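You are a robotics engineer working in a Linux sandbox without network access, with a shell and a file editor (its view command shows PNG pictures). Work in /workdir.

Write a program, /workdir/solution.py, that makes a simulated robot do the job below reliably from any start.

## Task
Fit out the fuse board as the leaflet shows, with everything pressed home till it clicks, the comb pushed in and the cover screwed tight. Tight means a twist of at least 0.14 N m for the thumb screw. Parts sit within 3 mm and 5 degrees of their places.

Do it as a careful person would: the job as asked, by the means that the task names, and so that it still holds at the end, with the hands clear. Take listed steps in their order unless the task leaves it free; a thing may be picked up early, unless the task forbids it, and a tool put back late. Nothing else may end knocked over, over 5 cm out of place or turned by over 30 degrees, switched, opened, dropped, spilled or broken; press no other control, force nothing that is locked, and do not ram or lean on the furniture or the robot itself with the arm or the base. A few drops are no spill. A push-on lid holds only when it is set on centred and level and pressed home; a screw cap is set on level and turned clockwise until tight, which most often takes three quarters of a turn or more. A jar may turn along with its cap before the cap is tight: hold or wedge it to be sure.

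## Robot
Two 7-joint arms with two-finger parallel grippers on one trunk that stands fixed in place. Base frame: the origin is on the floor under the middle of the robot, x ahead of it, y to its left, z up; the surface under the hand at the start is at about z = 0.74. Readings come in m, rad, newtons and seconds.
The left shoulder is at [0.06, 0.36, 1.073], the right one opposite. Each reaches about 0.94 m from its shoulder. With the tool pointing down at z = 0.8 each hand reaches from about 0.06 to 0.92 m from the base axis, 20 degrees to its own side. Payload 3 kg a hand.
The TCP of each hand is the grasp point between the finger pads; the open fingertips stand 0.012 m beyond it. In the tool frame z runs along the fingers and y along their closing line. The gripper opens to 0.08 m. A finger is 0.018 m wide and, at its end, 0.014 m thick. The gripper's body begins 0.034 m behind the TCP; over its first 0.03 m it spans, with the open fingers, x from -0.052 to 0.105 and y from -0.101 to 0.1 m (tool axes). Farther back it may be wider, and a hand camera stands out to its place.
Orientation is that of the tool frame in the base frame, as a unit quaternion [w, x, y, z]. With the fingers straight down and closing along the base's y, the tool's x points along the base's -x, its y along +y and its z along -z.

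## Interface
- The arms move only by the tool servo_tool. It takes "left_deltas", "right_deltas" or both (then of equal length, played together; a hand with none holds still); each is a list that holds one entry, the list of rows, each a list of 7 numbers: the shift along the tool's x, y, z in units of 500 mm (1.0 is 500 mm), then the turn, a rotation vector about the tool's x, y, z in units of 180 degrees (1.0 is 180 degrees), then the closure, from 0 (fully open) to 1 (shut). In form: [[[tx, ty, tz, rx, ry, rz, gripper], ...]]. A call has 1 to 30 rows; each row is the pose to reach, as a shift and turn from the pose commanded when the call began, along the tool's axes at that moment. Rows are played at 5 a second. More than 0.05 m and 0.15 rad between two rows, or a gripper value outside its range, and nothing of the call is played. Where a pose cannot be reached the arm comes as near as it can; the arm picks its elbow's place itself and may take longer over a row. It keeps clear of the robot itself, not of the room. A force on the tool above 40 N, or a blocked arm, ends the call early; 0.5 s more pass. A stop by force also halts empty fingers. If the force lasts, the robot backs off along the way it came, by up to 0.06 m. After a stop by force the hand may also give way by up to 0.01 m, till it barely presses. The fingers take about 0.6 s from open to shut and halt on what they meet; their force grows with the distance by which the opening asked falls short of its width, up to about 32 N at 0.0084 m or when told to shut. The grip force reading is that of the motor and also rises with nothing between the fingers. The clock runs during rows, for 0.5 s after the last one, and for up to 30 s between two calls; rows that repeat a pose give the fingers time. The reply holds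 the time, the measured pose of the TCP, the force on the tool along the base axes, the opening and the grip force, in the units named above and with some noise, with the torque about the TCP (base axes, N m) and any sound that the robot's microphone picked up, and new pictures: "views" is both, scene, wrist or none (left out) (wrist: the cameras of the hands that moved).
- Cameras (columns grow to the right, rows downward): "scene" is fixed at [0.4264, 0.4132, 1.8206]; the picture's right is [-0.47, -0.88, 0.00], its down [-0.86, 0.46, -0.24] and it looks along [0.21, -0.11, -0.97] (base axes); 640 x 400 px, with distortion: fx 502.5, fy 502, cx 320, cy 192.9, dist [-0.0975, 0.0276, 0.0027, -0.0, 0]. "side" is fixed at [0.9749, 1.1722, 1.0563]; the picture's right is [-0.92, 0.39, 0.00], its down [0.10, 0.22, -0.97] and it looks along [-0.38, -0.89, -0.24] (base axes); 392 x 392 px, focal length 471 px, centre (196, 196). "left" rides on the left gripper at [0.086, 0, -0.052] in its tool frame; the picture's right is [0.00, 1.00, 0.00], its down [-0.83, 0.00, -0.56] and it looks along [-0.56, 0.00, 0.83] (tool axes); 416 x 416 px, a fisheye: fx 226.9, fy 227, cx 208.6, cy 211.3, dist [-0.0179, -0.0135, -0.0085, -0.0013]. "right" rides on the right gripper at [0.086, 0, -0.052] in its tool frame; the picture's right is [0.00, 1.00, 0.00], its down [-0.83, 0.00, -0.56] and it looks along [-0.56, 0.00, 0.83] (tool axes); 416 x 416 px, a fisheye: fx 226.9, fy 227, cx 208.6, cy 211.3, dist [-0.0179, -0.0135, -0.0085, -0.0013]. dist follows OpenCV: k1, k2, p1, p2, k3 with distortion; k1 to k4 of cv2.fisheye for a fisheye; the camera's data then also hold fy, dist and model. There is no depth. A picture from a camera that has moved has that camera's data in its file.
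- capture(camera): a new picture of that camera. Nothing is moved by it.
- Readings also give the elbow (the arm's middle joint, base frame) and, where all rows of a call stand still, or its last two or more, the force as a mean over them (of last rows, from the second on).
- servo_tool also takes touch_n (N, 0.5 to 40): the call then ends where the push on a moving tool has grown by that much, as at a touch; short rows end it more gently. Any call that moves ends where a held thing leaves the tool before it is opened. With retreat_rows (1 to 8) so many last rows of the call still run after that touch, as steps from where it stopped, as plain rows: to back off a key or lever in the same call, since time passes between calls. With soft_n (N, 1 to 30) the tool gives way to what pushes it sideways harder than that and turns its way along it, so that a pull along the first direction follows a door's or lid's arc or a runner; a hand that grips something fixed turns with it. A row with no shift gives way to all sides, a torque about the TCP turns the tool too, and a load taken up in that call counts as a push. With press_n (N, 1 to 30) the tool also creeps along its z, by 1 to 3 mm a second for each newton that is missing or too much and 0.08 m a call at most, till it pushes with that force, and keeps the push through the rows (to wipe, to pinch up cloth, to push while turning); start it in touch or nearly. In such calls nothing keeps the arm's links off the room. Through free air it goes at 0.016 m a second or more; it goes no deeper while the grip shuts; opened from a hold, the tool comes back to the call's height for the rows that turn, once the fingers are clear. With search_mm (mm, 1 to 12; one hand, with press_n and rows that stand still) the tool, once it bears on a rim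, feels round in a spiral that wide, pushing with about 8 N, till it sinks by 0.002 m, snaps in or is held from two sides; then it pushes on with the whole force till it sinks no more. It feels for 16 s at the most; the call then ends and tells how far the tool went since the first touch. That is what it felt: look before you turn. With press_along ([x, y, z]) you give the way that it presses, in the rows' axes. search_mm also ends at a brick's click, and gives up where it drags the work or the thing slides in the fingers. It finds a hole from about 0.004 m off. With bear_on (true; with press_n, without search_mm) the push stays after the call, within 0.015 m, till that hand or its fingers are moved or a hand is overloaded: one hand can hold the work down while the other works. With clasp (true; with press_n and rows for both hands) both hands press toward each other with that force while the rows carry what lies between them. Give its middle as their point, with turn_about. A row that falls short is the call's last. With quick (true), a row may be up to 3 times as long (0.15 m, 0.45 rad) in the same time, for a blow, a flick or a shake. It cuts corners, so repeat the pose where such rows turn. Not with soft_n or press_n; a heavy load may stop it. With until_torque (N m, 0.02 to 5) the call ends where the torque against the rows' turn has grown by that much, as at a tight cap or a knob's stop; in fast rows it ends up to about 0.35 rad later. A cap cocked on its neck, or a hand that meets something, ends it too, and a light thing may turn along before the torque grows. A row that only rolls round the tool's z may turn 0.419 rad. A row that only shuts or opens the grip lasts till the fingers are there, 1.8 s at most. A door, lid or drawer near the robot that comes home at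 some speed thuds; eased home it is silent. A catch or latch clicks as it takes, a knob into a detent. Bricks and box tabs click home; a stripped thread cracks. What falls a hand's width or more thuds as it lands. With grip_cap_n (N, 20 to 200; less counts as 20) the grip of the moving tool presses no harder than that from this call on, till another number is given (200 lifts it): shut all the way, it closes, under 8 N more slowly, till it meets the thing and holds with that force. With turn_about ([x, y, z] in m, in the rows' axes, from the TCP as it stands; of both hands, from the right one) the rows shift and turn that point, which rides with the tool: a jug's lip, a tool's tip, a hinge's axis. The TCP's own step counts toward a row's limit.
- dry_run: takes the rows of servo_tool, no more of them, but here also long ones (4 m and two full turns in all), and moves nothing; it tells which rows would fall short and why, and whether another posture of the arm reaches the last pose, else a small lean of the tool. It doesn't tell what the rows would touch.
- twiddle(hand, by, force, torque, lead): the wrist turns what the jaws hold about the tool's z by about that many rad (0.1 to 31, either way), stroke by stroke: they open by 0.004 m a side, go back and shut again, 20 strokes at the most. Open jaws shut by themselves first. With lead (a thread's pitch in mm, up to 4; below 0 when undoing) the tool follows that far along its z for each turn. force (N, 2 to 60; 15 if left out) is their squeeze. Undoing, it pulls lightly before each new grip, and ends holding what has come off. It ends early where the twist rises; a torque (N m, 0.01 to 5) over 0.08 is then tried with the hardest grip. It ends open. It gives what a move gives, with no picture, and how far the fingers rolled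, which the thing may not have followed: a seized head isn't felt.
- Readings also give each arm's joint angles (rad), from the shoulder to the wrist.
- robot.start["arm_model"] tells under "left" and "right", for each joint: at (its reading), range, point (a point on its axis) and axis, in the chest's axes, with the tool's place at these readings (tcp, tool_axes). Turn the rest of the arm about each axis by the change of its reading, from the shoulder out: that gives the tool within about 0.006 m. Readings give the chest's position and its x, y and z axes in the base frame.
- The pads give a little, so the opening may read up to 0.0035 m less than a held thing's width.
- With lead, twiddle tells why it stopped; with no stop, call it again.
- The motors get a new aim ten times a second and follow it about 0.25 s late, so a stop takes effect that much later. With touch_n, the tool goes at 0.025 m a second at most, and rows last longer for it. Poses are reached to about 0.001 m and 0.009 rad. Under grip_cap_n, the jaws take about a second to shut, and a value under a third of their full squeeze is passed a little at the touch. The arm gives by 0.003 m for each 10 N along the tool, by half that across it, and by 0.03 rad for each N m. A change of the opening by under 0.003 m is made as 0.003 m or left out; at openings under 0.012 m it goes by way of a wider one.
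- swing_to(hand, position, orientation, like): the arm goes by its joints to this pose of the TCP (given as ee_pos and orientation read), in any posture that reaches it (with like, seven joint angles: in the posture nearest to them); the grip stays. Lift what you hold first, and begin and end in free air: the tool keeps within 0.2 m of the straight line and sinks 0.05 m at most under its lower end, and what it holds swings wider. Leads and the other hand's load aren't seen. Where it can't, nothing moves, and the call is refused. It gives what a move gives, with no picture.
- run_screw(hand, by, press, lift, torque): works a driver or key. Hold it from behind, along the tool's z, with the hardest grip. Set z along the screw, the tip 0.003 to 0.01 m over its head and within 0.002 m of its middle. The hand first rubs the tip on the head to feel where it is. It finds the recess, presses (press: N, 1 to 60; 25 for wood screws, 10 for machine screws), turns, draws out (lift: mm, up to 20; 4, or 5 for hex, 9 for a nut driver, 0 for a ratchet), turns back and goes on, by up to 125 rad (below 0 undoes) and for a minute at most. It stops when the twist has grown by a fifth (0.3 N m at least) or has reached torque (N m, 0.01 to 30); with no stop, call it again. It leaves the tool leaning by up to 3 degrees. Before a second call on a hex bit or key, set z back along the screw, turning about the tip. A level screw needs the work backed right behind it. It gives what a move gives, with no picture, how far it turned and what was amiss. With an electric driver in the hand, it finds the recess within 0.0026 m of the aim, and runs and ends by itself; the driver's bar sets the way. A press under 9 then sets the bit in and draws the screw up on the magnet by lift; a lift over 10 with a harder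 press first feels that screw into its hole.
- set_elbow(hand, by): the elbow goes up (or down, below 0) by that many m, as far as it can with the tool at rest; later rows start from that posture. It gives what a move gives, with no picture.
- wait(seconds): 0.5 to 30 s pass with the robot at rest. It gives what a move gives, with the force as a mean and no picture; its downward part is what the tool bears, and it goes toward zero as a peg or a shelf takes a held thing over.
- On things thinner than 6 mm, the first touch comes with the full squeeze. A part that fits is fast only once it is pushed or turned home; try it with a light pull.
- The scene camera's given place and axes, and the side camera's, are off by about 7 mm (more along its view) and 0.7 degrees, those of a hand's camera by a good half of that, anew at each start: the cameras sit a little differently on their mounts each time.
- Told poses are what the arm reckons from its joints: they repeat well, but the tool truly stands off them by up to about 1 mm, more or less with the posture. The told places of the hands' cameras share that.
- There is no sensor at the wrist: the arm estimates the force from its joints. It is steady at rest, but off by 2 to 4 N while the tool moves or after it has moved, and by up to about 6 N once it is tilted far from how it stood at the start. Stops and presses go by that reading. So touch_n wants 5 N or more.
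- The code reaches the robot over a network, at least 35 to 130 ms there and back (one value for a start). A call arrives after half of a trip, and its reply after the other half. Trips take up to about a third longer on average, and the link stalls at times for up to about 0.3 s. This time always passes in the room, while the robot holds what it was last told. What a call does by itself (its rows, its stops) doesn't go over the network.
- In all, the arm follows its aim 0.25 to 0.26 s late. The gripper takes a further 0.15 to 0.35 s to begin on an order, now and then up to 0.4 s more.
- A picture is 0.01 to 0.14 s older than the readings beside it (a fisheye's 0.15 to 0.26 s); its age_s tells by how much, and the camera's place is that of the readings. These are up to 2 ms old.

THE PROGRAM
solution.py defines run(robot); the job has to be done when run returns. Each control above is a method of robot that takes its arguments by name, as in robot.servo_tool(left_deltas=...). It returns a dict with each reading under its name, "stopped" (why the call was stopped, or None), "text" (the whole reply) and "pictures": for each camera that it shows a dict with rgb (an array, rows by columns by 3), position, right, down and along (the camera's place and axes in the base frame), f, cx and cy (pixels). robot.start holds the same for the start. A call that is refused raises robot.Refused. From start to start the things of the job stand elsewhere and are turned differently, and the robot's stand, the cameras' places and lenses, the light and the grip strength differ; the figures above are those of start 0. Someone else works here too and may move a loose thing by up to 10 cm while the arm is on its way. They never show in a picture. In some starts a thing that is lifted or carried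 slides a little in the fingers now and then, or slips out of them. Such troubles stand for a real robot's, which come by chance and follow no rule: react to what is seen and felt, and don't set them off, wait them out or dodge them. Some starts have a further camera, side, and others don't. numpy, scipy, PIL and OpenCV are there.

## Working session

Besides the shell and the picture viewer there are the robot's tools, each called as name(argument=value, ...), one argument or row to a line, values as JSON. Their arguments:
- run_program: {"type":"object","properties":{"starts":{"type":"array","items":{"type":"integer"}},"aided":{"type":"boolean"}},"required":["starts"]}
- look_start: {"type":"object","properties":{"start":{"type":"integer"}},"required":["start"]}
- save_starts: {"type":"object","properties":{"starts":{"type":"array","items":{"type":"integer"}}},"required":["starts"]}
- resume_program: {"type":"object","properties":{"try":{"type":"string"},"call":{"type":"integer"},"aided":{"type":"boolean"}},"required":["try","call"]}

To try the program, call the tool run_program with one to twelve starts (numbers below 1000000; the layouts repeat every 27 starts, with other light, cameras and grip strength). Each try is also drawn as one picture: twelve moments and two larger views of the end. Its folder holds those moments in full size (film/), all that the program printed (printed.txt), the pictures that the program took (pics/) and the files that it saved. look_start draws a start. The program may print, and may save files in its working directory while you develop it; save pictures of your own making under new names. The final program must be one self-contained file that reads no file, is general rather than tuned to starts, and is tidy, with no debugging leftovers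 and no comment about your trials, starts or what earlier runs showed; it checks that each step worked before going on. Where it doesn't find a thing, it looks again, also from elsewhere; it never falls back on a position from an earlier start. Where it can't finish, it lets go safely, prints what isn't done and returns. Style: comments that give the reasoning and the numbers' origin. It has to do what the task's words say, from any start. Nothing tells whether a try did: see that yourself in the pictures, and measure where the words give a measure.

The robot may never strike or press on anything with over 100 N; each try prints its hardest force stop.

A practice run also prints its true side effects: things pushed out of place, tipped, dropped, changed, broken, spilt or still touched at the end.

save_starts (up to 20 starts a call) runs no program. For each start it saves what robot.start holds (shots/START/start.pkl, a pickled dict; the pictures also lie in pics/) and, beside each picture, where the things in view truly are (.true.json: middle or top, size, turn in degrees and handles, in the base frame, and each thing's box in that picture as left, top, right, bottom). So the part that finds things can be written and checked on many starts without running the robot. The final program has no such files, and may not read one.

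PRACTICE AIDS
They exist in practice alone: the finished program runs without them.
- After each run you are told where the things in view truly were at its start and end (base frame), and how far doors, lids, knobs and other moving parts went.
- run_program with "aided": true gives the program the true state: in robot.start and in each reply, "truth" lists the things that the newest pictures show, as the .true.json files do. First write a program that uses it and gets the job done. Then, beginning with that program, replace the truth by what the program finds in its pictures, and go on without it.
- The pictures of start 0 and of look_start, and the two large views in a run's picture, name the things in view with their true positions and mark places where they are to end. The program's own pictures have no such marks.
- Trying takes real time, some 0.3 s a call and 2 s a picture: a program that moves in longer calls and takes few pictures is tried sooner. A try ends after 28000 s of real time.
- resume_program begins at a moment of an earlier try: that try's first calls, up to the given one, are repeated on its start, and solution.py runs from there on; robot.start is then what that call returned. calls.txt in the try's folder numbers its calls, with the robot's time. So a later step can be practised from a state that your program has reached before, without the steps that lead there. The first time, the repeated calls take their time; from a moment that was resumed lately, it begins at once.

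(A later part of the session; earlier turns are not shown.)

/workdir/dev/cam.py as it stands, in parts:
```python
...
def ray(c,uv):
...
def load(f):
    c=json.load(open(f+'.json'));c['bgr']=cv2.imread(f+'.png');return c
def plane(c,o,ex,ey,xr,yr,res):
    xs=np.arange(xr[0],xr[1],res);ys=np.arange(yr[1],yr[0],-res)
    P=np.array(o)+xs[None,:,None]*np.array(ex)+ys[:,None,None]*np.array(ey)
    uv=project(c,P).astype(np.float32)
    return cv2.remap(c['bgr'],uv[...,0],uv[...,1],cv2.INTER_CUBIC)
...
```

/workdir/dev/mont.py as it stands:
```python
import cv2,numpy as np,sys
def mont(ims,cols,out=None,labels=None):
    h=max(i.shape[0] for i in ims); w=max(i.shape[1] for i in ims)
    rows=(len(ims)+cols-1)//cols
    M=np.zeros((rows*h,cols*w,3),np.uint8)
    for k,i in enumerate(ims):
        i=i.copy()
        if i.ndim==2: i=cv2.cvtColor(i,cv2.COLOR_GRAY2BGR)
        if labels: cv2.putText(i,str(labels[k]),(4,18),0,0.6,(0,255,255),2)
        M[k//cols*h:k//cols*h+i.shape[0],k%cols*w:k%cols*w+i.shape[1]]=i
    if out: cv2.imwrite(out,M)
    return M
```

View /tmp/m0.png

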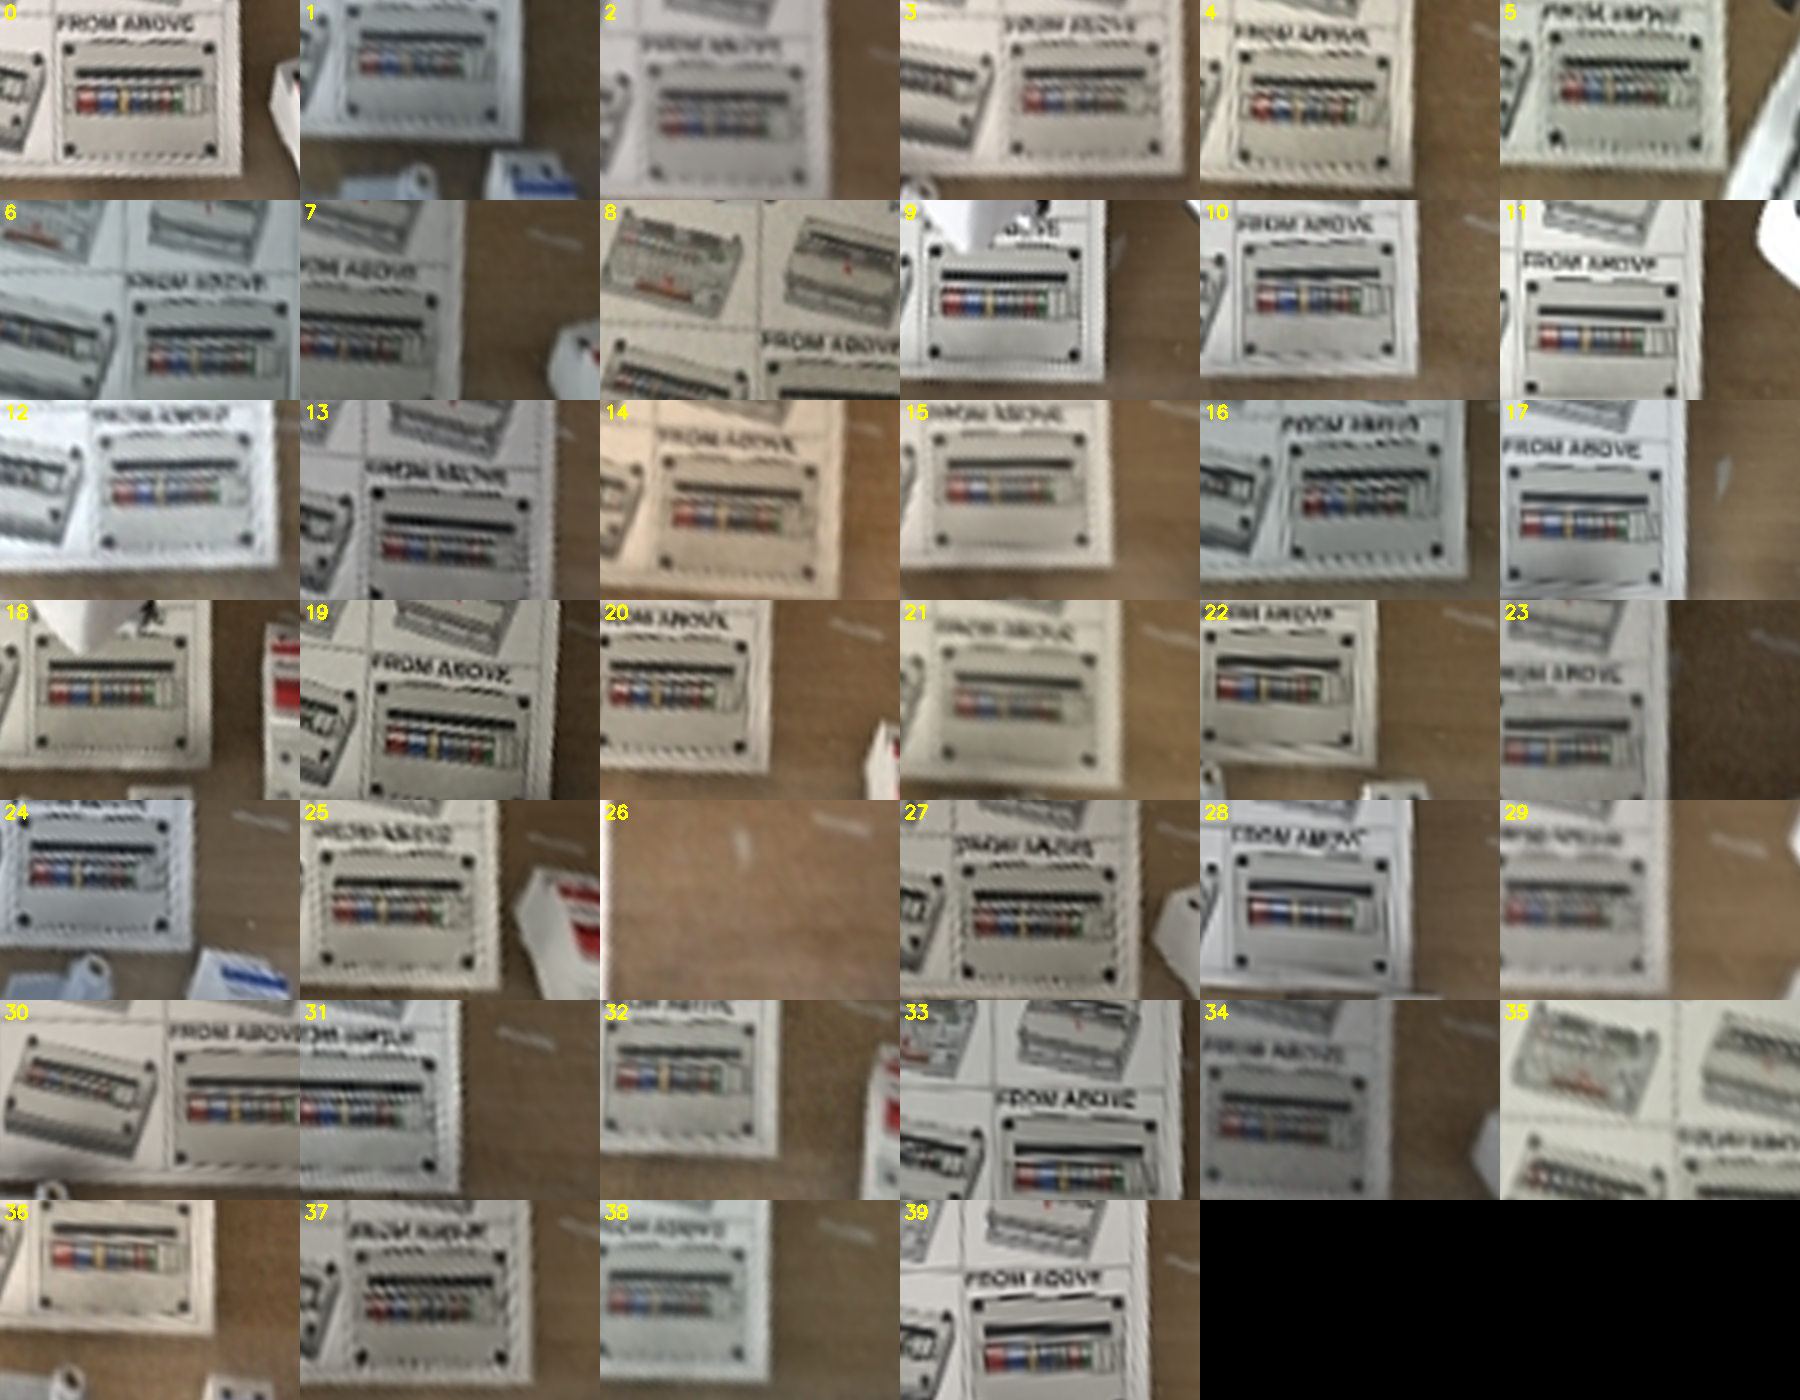

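run_program(
  starts=[0],
  aided=true,
)

```text
start 0: the program ran to its end; ended at 229 s after 132 calls; force stops 0; side effects: none; picture: runs/006_start0/film.png
truly, at the start (base frame, m): fuse board box middle [0.682, 0.244, 0.771], turned -140.0 degrees; comb busbar middle [0.517, 0.317, 0.748], turned -125.0 degrees; cable entry plate middle [0.564, 0.456, 0.753], turned -135.0 degrees; cable entry plate middle [0.584, 0.407, 0.753], turned -134.0 degrees; fuse board cover middle [0.914, 0.468, 0.763], turned -132.0 degrees; red main switch middle [0.603, -0.042, 0.778], turned -117.0 degrees; blue residual current switch middle [0.571, 0.091, 0.778], turned -140.0 degrees; yellow twenty-five amp breaker middle [0.425, 0.068, 0.778], turned -129.0 degrees; blue twenty amp breaker middle [0.502, 0.18, 0.778], turned -132.0 degrees; grey sixteen amp breaker middle [0.389, -0.031, 0.778], turned -149.0 degrees; grey sixteen amp breaker middle [0.473, 0.157, 0.778], turned -135.0 degrees; red ten amp breaker middle [0.515, 0.044, 0.778], turned -134.0 degrees; green six amp breaker middle [0.51, -0.071, 0.778], turned -169.0 degrees; blue neutral bar middle [0.379, 0.27, 0.752], turned -134.0 degrees; green earth bar middle [0.318, 0.084, 0.752], turned -106.0 degrees; blanking plug middle [0.67, 0.487, 0.748], turned -116.0 degrees
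truly, at the end (base frame, m): fuse board box middle [0.682, 0.244, 0.771], turned -140.0 degrees; comb busbar middle [0.517, 0.317, 0.748], turned -125.0 degrees; cable entry plate middle [0.564, 0.456, 0.753], turned -135.0 degrees; cable entry plate middle [0.584, 0.407, 0.753], turned -134.0 degrees; fuse board cover middle [0.914, 0.468, 0.763], turned -132.0 degrees; red main switch middle [0.603, -0.042, 0.778], turned -117.0 degrees; blue residual current switch middle [0.571, 0.091, 0.778], turned -140.0 degrees; yellow twenty-five amp breaker middle [0.425, 0.068, 0.778], turned -129.0 degrees; blue twenty amp breaker middle [0.502, 0.18, 0.778], turned -132.0 degrees; grey sixteen amp breaker middle [0.389, -0.031, 0.778], turned -149.0 degrees; grey sixteen amp breaker middle [0.473, 0.157, 0.778], turned -135.0 degrees; red ten amp breaker middle [0.515, 0.044, 0.778], turned -134.0 degrees; green six amp breaker middle [0.51, -0.071, 0.778], turned -169.0 degrees; blue neutral bar middle [0.379, 0.27, 0.752], turned -134.0 degrees; green earth bar middle [0.318, 0.084, 0.752], turned -106.0 degrees; blanking plug middle [0.67, 0.487, 0.748], turned -116.0 degrees
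.9 -0.8  0.8] o 0.08 q [-0.48  -0.349  0.981  2.946  1.222  0.375 -1.41 ] None
left t213.0 p [0.3971 0.2758 0.8801] err [0.  0.6 0.1] rot 0.010 f [-0.8  1.3 -1.1] o 0.08 q [-0.894 -0.531  1.328  2.822  0.906  0.679 -0.099] None
left t217.2 p [0.3976 0.274  0.8004] err [ 0.5 -1.2  0.4] rot 0.010 f [-0.7  0.9  0.9] o 0.08 q [-1.538 -0.414  2.058  2.765  1.147  0.394 -0.286] None
[('fuse board box', [0.682, 0.244, 0.771], [0.26, 0.19, 0.062], -140.0, None), ('comb busbar', [0.517, 0.317, 0.748], [0.124, 0.02, 0.016], -125.0, None), ('cable entry plate', [0.564, 0.456, 0.753], [0.064, 0.011, 0.026], -135.0, None), ('cable entry plate', [0.584, 0.407, 0.753], [0.064, 0.011, 0.026], -134.0, None), ('fuse board cover', [0.914, 0.468, 0.763], [0.26, 0.19, 0.047], -132.0, None), ('red main switch', [0.603, -0.042, 0.778], [0.035, 0.082, 0.076], -117.0, None), ('blue residual current switch', [0.571, 0.091, 0.778], [0.035, 0.082, 0.076], -140.0, None), ('yellow twenty-five amp breaker', [0.425, 0.068, 0.778], [0.017, 0.082, 0.076], -129.0, None), ('blue twenty amp breaker', [0.502, 0.18, 0.778], [0.017, 0.082, 0.076], -132.0, None), ('grey sixteen amp breaker', [0.389, -0.031, 0.778], [0.017, 0.082, 0.076], -149.0, None), ('grey sixteen amp breaker', [0.473, 0.157, 0.778], [0.017, 0.082, 0.076], -135.0, None), ('red ten amp breaker', [0.515, 0.044, 0.778], [0.017, 0.082, 0.076], -134.0, None), ('green six amp breaker', [0.51, -0.071, 0.778], [0.017, 0.082, 0.076], -169.0, None), ('blue neutral bar', [0.379, 0.27, 0.752], [0.085, 0.012, 0.024], -134.0, None), ('green earth bar', [0.318, 0.084, 0.752], [0.085, 0.012, 0.024], -106.0, None), ('blanking plug', [0.67, 0.487, 0.748], [0.017, 0.052, 0.017], -116.0, None)]
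left t218.8 p [0.3974 0.2756 0.9506] err [-0.2  1.6  0.2] rot 0.003 f [-0.7 -0.9  0.5] o 0.08 q [-0.71  -0.749  1.054  2.798  0.813  0.946 -0.072] None
left t223.2 p [0.8529 0.4531 0.8983] err [ 0.5 -1.8 -2.3] rot 0.006 f [-3.4 -0.5  0.5] o 0.08 q [-2.859 -1.468  1.71   0.675  1.393  1.567 -1.117] None
left t225.6 p [0.8423 0.4308 0.9008] err [-0.5  0.8  0.2] rot 0.007 f [-0.5 -0.2 -0.8] o 0.08 q [-2.71  -1.449  1.698  0.881  1.401  1.55  -0.447] None
left t226.7 p [0.8493 0.4296 0.8971] err [-25.2   1.6  10.3] rot 0.292 f [-0.1 -1.   0.6] o 0.08 q [-2.864 -1.51   1.595  0.616  1.513  1.649 -0.251] None
left t228.6 p [0.8514 0.4322 0.8957] err [-28.6 -23.8  11.7] rot 1.447 f [-1.8 -1.8  1. ] o 0.08 q [-2.866 -1.513  1.597  0.613  1.508  1.635 -0.463] None
```

```bash
cd /workdir; cat > dev/show.py <<'E'
import sys,glob; sys.path.insert(0,'dev')
from mont import *
# show.py run cam first last cols scale [crop]
run,cam,a,b,cols,sc=sys.argv[1],sys.argv[2],int(sys.argv[3]),int(sys.argv[4]),int(sys.argv[5]),float(sys.argv[6])
crop=[int(v) for v in sys.argv[7].split(',')] if len(sys.argv)>7 else None
d=glob.glob(f'runs/{run}_*')[0]
f=sorted(glob.glob(f'{d}/pics/*_{cam}.png'),key=lambda x:int(x.split('/')[-1].split('_')[0]))[a:b]
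ims=[]
for x in f:
    im=cv2.imread(x)
    if cam in('left','right'): im=im[::-1,::-1]
    if crop: im=im[crop[1]:crop[3],crop[0]:crop[2]]
    ims.append(cv2.resize(im,None,fx=sc,fy=sc,interpolation=cv2.INTER_CUBIC))
mont(ims,cols,'/tmp/a.png',[x.split('/')[-1][:-4] for x in f])
E
python3 dev/show.py 006 left 12 27 5 1.9 108,100,308,330; cp /tmp/a.png /tmp/b.png;  python3 dev/show.py 006 left 27 42 5 0.95
```

```text
(no output)
```

View /tmp/b.png

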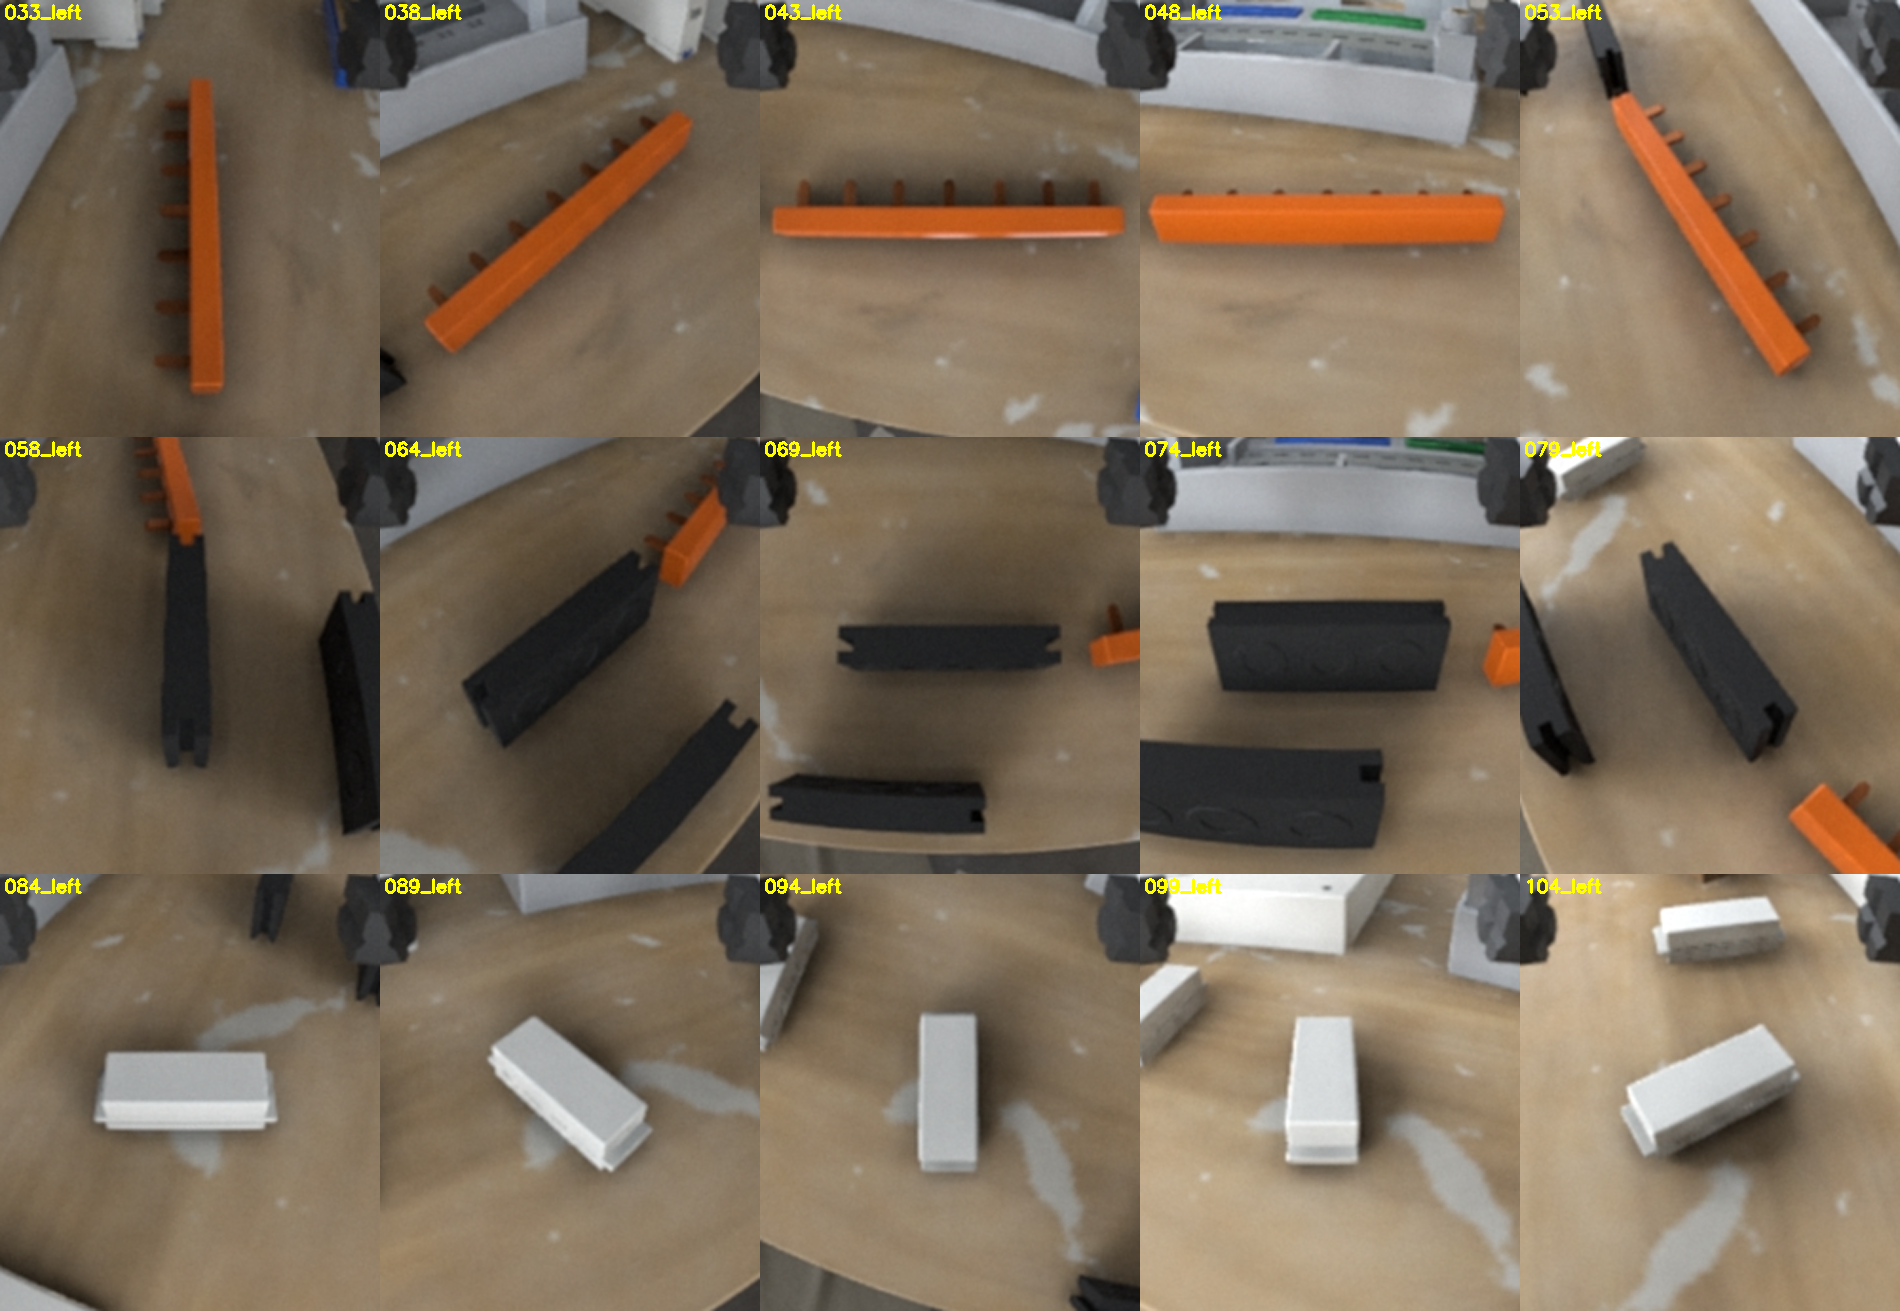

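View /tmp/a.png

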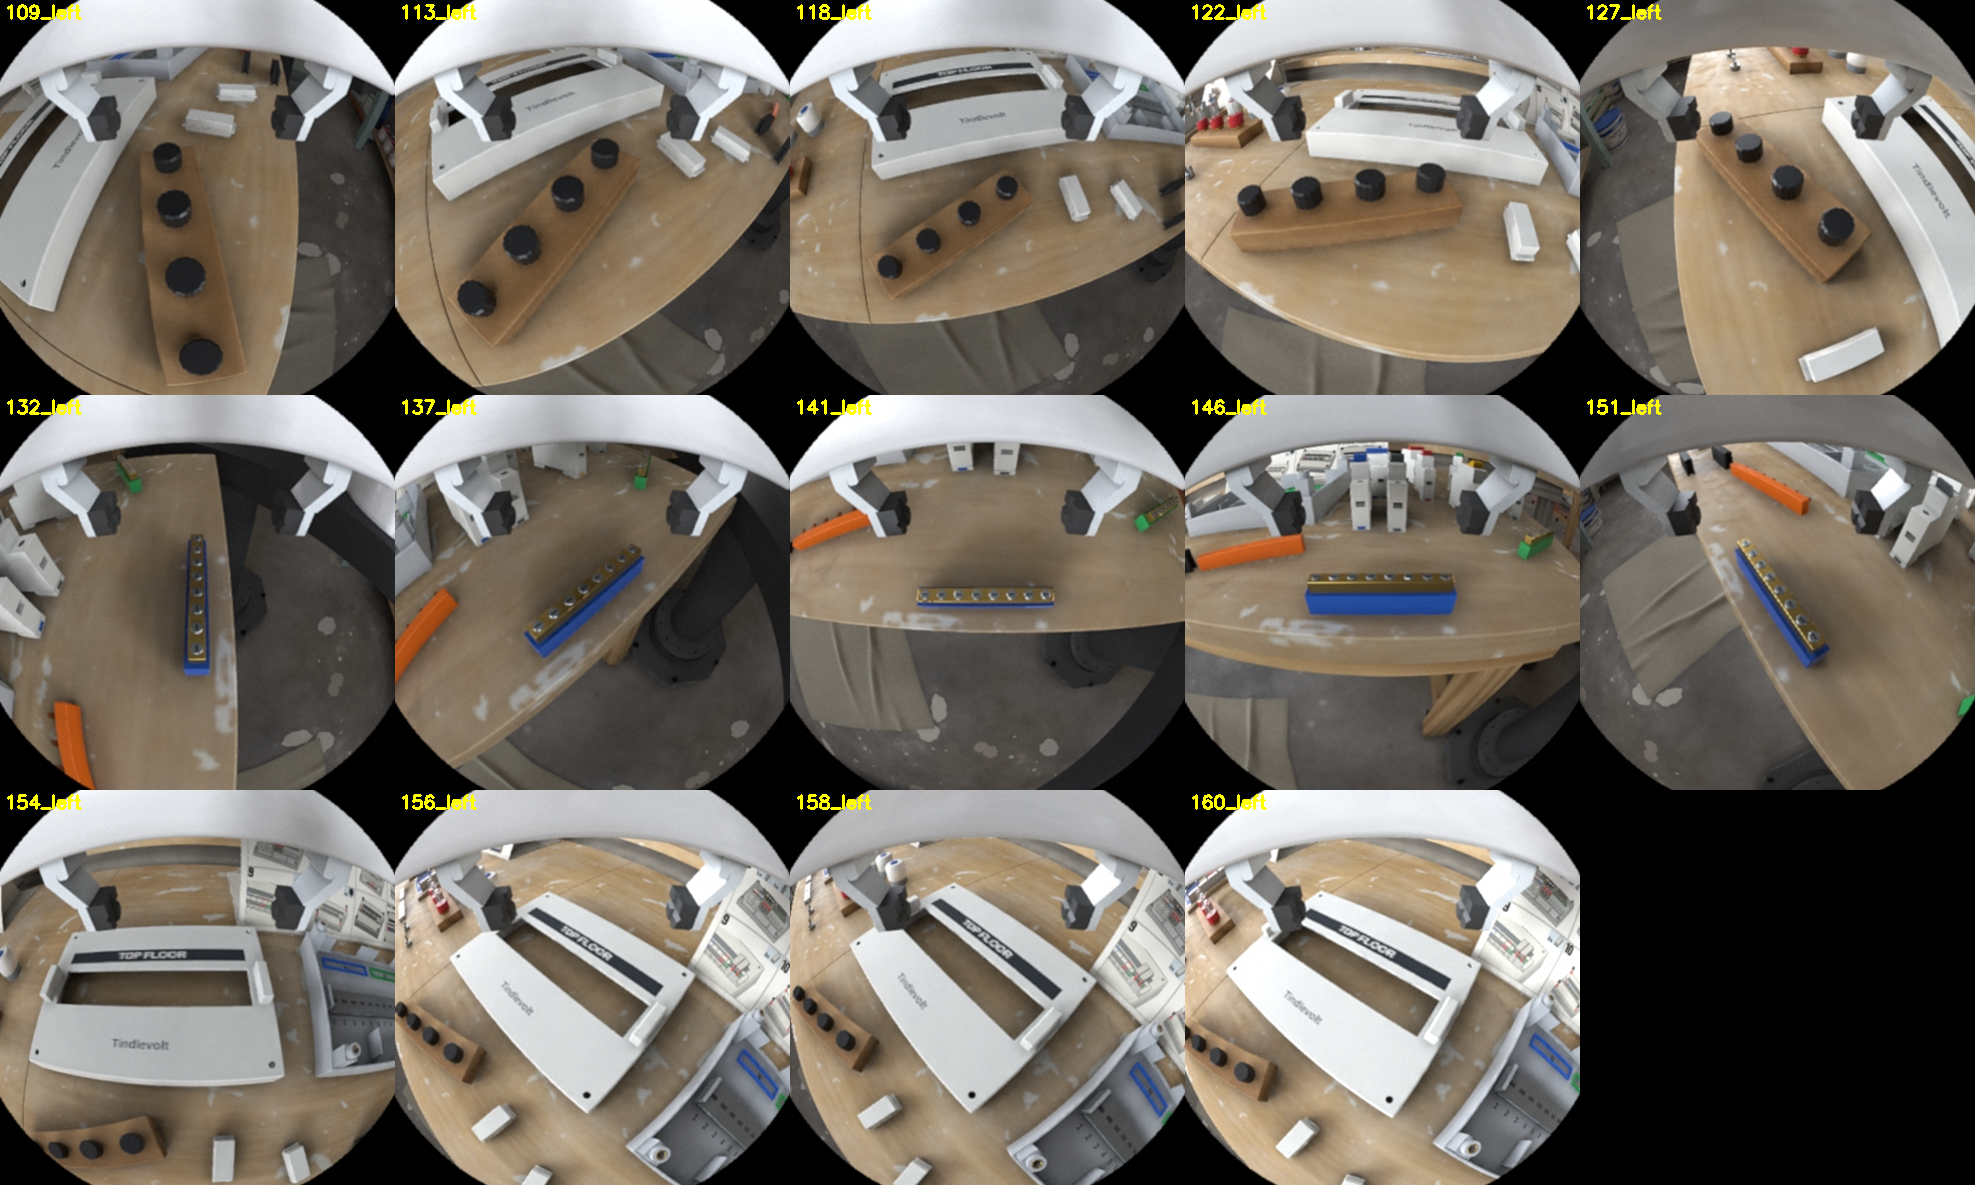

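```bash
cd /workdir; cat > dev/ba0.py <<'E'
import sys,glob,pickle; sys.path.insert(0,'dev')
from cam import *
from scipy.spatial.transform import Rotation as Rot
from scipy.optimize import least_squares
fs=sorted(glob.glob('runs/006_start0/pics/*_left.png'))[1:]
C=[load(f[:-4]) for f in fs]
sift=cv2.SIFT_create(contrastThreshold=0.012,enable_precise_upscale=True)
yy,xx=np.mgrid[:416,:416]
m=((np.hypot(xx-208,yy-211)<205)&(yy<255)).astype(np.uint8)*255
F=[sift.detectAndCompute(cv2.cvtColor(c['bgr'],cv2.COLOR_BGR2GRAY),m) for c in C]
bf=cv2.BFMatcher()
def local(c,uv):
    A=np.array([c['right'],c['down'],c['along']]);return ray(c,uv)@np.linalg.inv(A)
D=[local(c,np.array([k.pt for k in f[0]])) for c,f in zip(C,F)]
def ortho(c):
    u,s,v=np.linalg.svd(np.array([c['right'],c['down'],c['along']]).T);return u@v
Rs=np.array([ortho(c) for c in C]);Ps=np.array([c['position'] for c in C])
M=[]
for i in range(len(C)):
    for j in range(i):
        if np.linalg.norm(Ps[i]-Ps[j])>0.3 or np.linalg.norm(Ps[i]-Ps[j])<0.03: continue
        for a,b in bf.knnMatch(F[i][1],F[j][1],k=2):
            if a.distance<0.7*b.distance: M.append((i,j,*D[i][a.queryIdx],*D[j][a.trainIdx]))
M=np.array(M);print(len(M))
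def res(x,M,full=False):
    i=M[:,0].astype(int);j=M[:,1].astype(int)
    dR=Rot.from_rotvec(x[3:6]).as_matrix()
    P=Ps+Rs@x[:3];R=Rs@dR
    a=np.einsum('nij,nj->ni',R[i],M[:,2:5]);b=np.einsum('nij,nj->ni',R[j],M[:,5:8])
    n=np.cross(a,b);nn=np.linalg.norm(n,axis=1);d=P[j]-P[i]
    e=(d*n).sum(1)/nn
    ta=(np.cross(d,b)*n).sum(1)/nn**2;tb=(np.cross(d,a)*n).sum(1)/nn**2
    if full: return e,ta,tb,P[i]+a*ta[:,None]
    return e/np.hypot(ta,tb)*227
x=np.zeros(6)
e,ta,tb,X=res(x,M,True)
M=M[(ta>.05)&(tb>.05)&(ta<.5)&(tb<.5)&(abs(e)<.012)&(X[:,2]>.72)];print(len(M))
for sc in(2,.7,.3):
    s=least_squares(res,x,args=(M,),loss='cauchy',f_scale=sc,x_scale=.001);x=s.x
    print(x*1e3,np.median(abs(s.fun)),(abs(s.fun)<1).sum())
e,ta,tb,X=res(x,M,True);ok=abs(s.fun)<.7
print(np.histogram(X[ok,2],np.arange(.73,.75,.001)))
np.save('dev/cal0.npy',x)
E
python3 dev/ba0.py; python3 dev/show.py 006 left 1 12 4 1.2
```

```text
8819
3723
[ 0.01435592  3.79540006 -0.96730496  2.83066654  0.12439196  5.12890843] 0.33819985555458165 3050
[-0.02142371  3.75816632 -0.94881869  2.60606787  0.259055    5.30401382] 0.33990570582685664 3054
[-0.0273562   3.74223261 -0.9348512   2.51113935  0.25611181  5.33974173] 0.3412492330862022 3053
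(array([  0,   0,   5,   2,   5,  14,  19,  31, 127, 372, 616, 177,  79,
        61,  75,  66,  52,  22,  21,  21]), array([0.73 , 0.731, 0.732, 0.733, 0.734, 0.735, 0.736, 0.737, 0.738,
       0.739, 0.74 , 0.741, 0.742, 0.743, 0.744, 0.745, 0.746, 0.747,
       0.748, 0.749, 0.75 ]))
```

View /tmp/a.png

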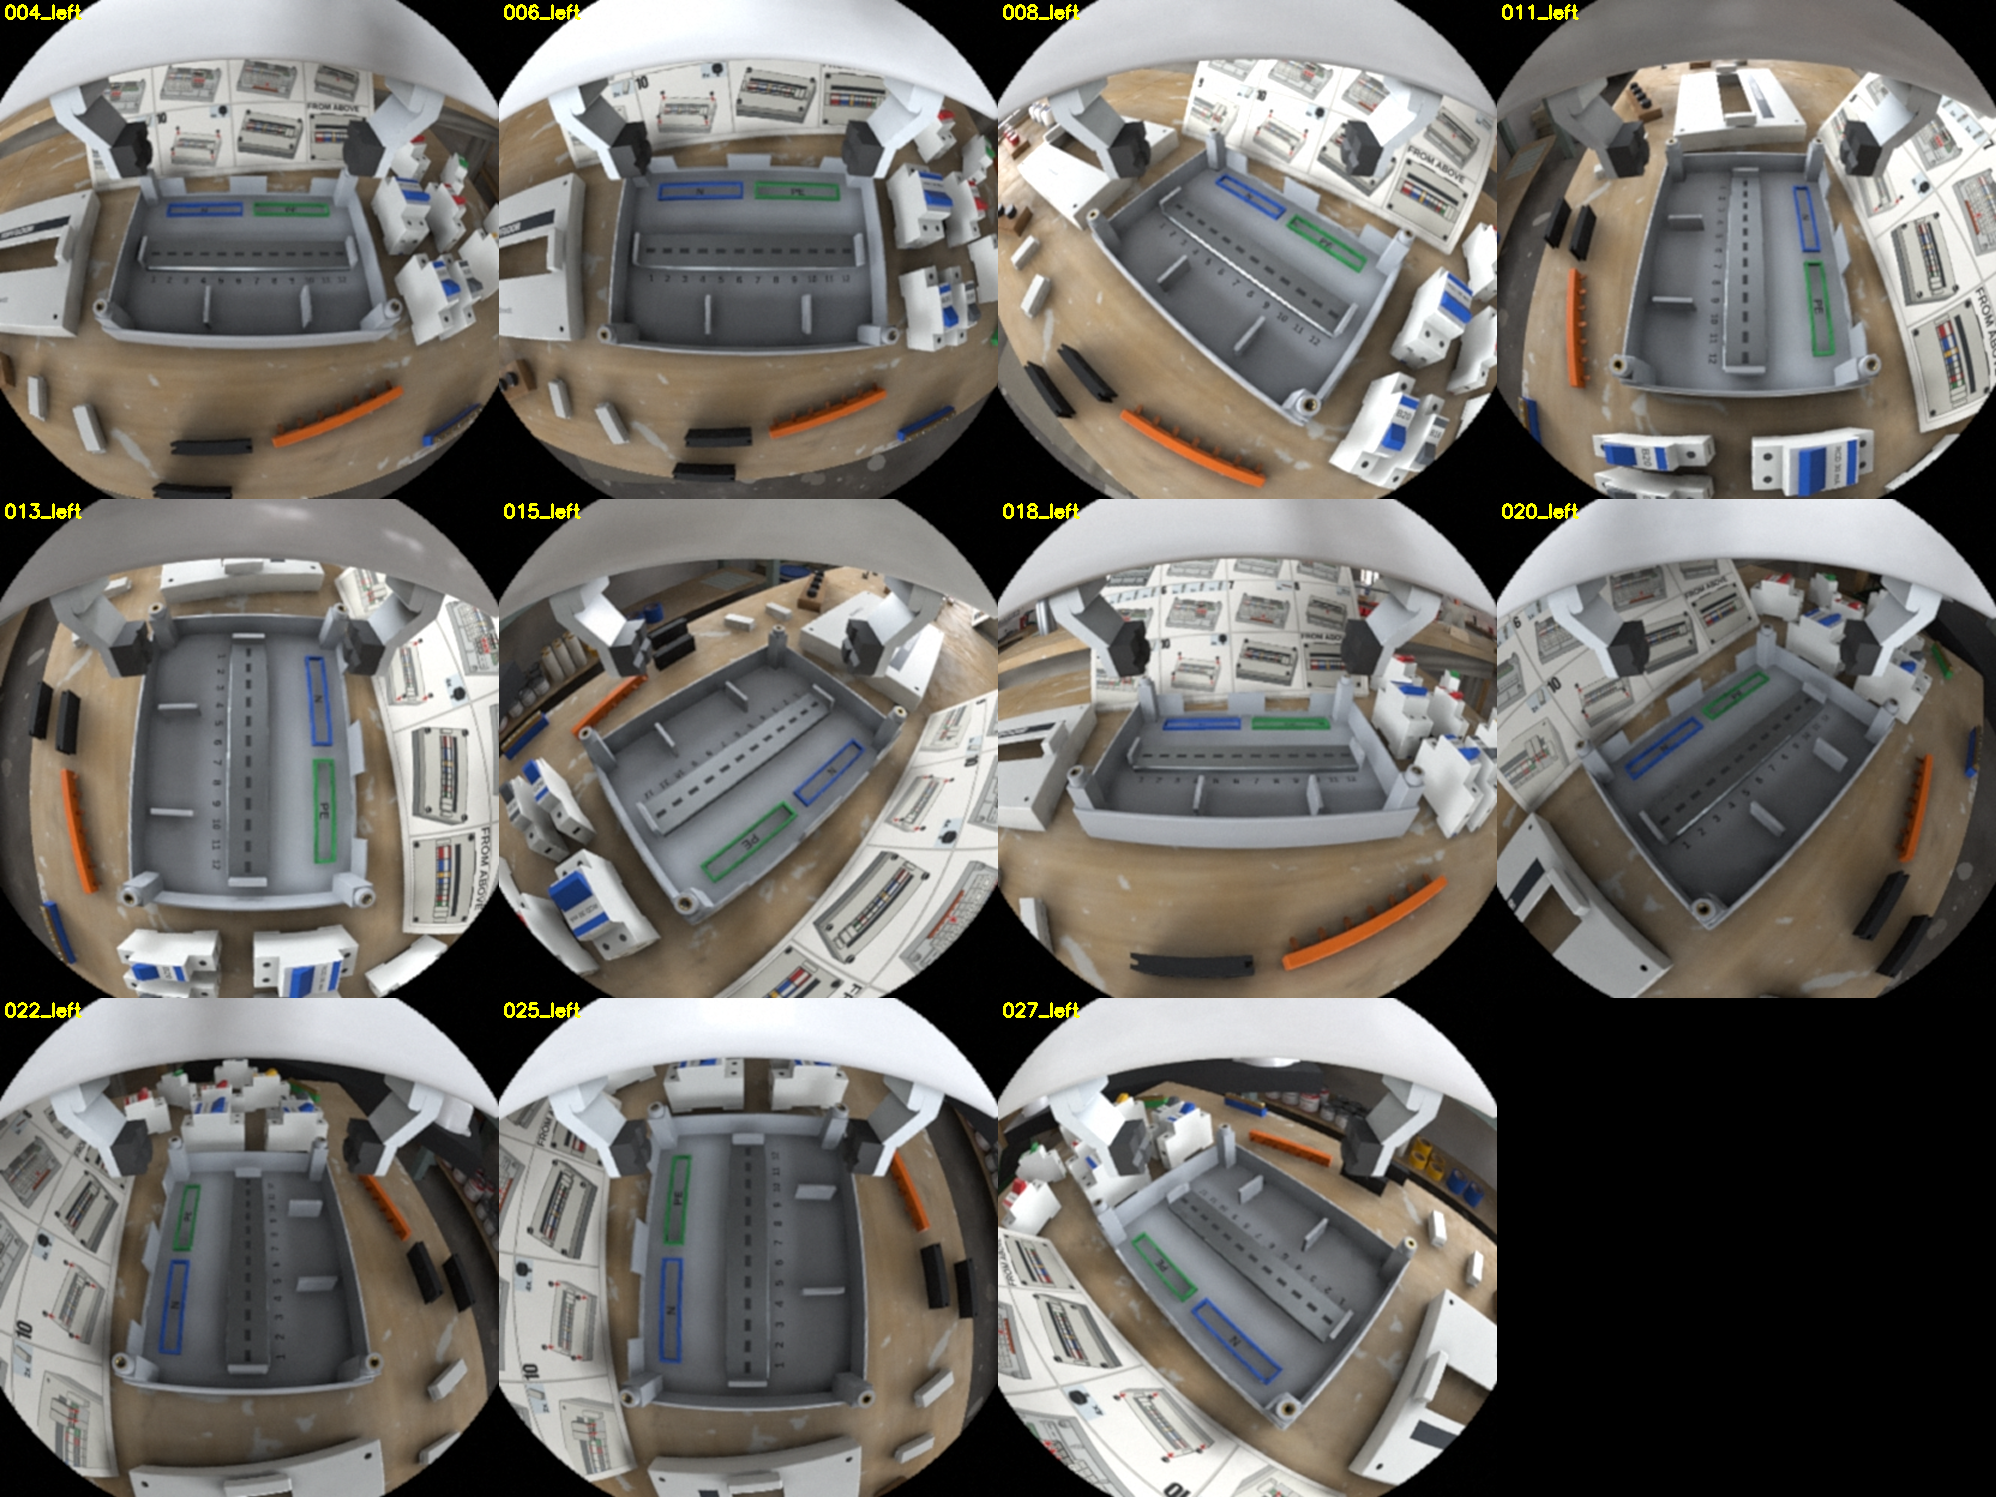

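```bash
cd /workdir; cat >> dev/cam.py <<'E'
from scipy.spatial.transform import Rotation as Rot
def fix(c,x):
    u,s,v=np.linalg.svd(np.array([c['right'],c['down'],c['along']]).T);R=u@v
    c=dict(c);c['position']=np.array(c['position'])+R@x[:3];R=R@Rot.from_rotvec(x[3:]).as_matrix()
    c['right'],c['down'],c['along']=R.T;return c
def L0(run,n): 
    import glob
    return fix(load(glob.glob(f'runs/{run}_*')[0]+f'/pics/{n:03d}_left'),np.load('dev/cal0.npy'))
def Rz(a): return Rot.from_rotvec([0,0,a]).as_matrix()
def grid(im,xr,yr,res,step):
    im=im.copy()
    for x in np.arange(np.ceil(xr[0]/step)*step,xr[1],step):
        u=int(round((x-xr[0])/res)); ov=im.copy(); cv2.line(ov,(u,0),(u,im.shape[0]),(0,255,255),1); im=cv2.addWeighted(ov,.3,im,.7,0); cv2.putText(im,'%d'%round(x*1e3),(u-10,12),0,.4,(0,0,255),1)
    for y in np.arange(np.ceil(yr[0]/step)*step,yr[1],step):
        v=int(round((yr[1]-y)/res)); ov=im.copy(); cv2.line(ov,(0,v),(im.shape[1],v),(0,255,255),1); im=cv2.addWeighted(ov,.3,im,.7,0); cv2.putText(im,'%d'%round(y*1e3),(0,v+4),0,.4,(0,0,255),1)
    return im
E
cat > dev/o1.py <<'E'
import sys,glob; sys.path.insert(0,'dev')
from cam import *; from mont import *
o=np.array([.682,.244,.74]);B=Rz(np.radians(-140))
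C=[L0('006',n) for n in (4,6,8,11,13,15,20,22,25,27)]+[L0('004',n) for n in (8,10,12,14)]
xr,yr,res=(-.14,.14),(-.105,.105),.0003
ims=[]
for z in (0.004,0.0105,0.033,0.062):
    im=np.median([plane(c,o+[0,0,z],B[:,0],B[:,1],xr,yr,res) for c in C],axis=0).astype(np.uint8)
    ims.append(grid(im,xr,yr,res,.01))
mont(ims,2,'/tmp/a.png')
E
python3 dev/o1.py
```

```text
(no output)
```

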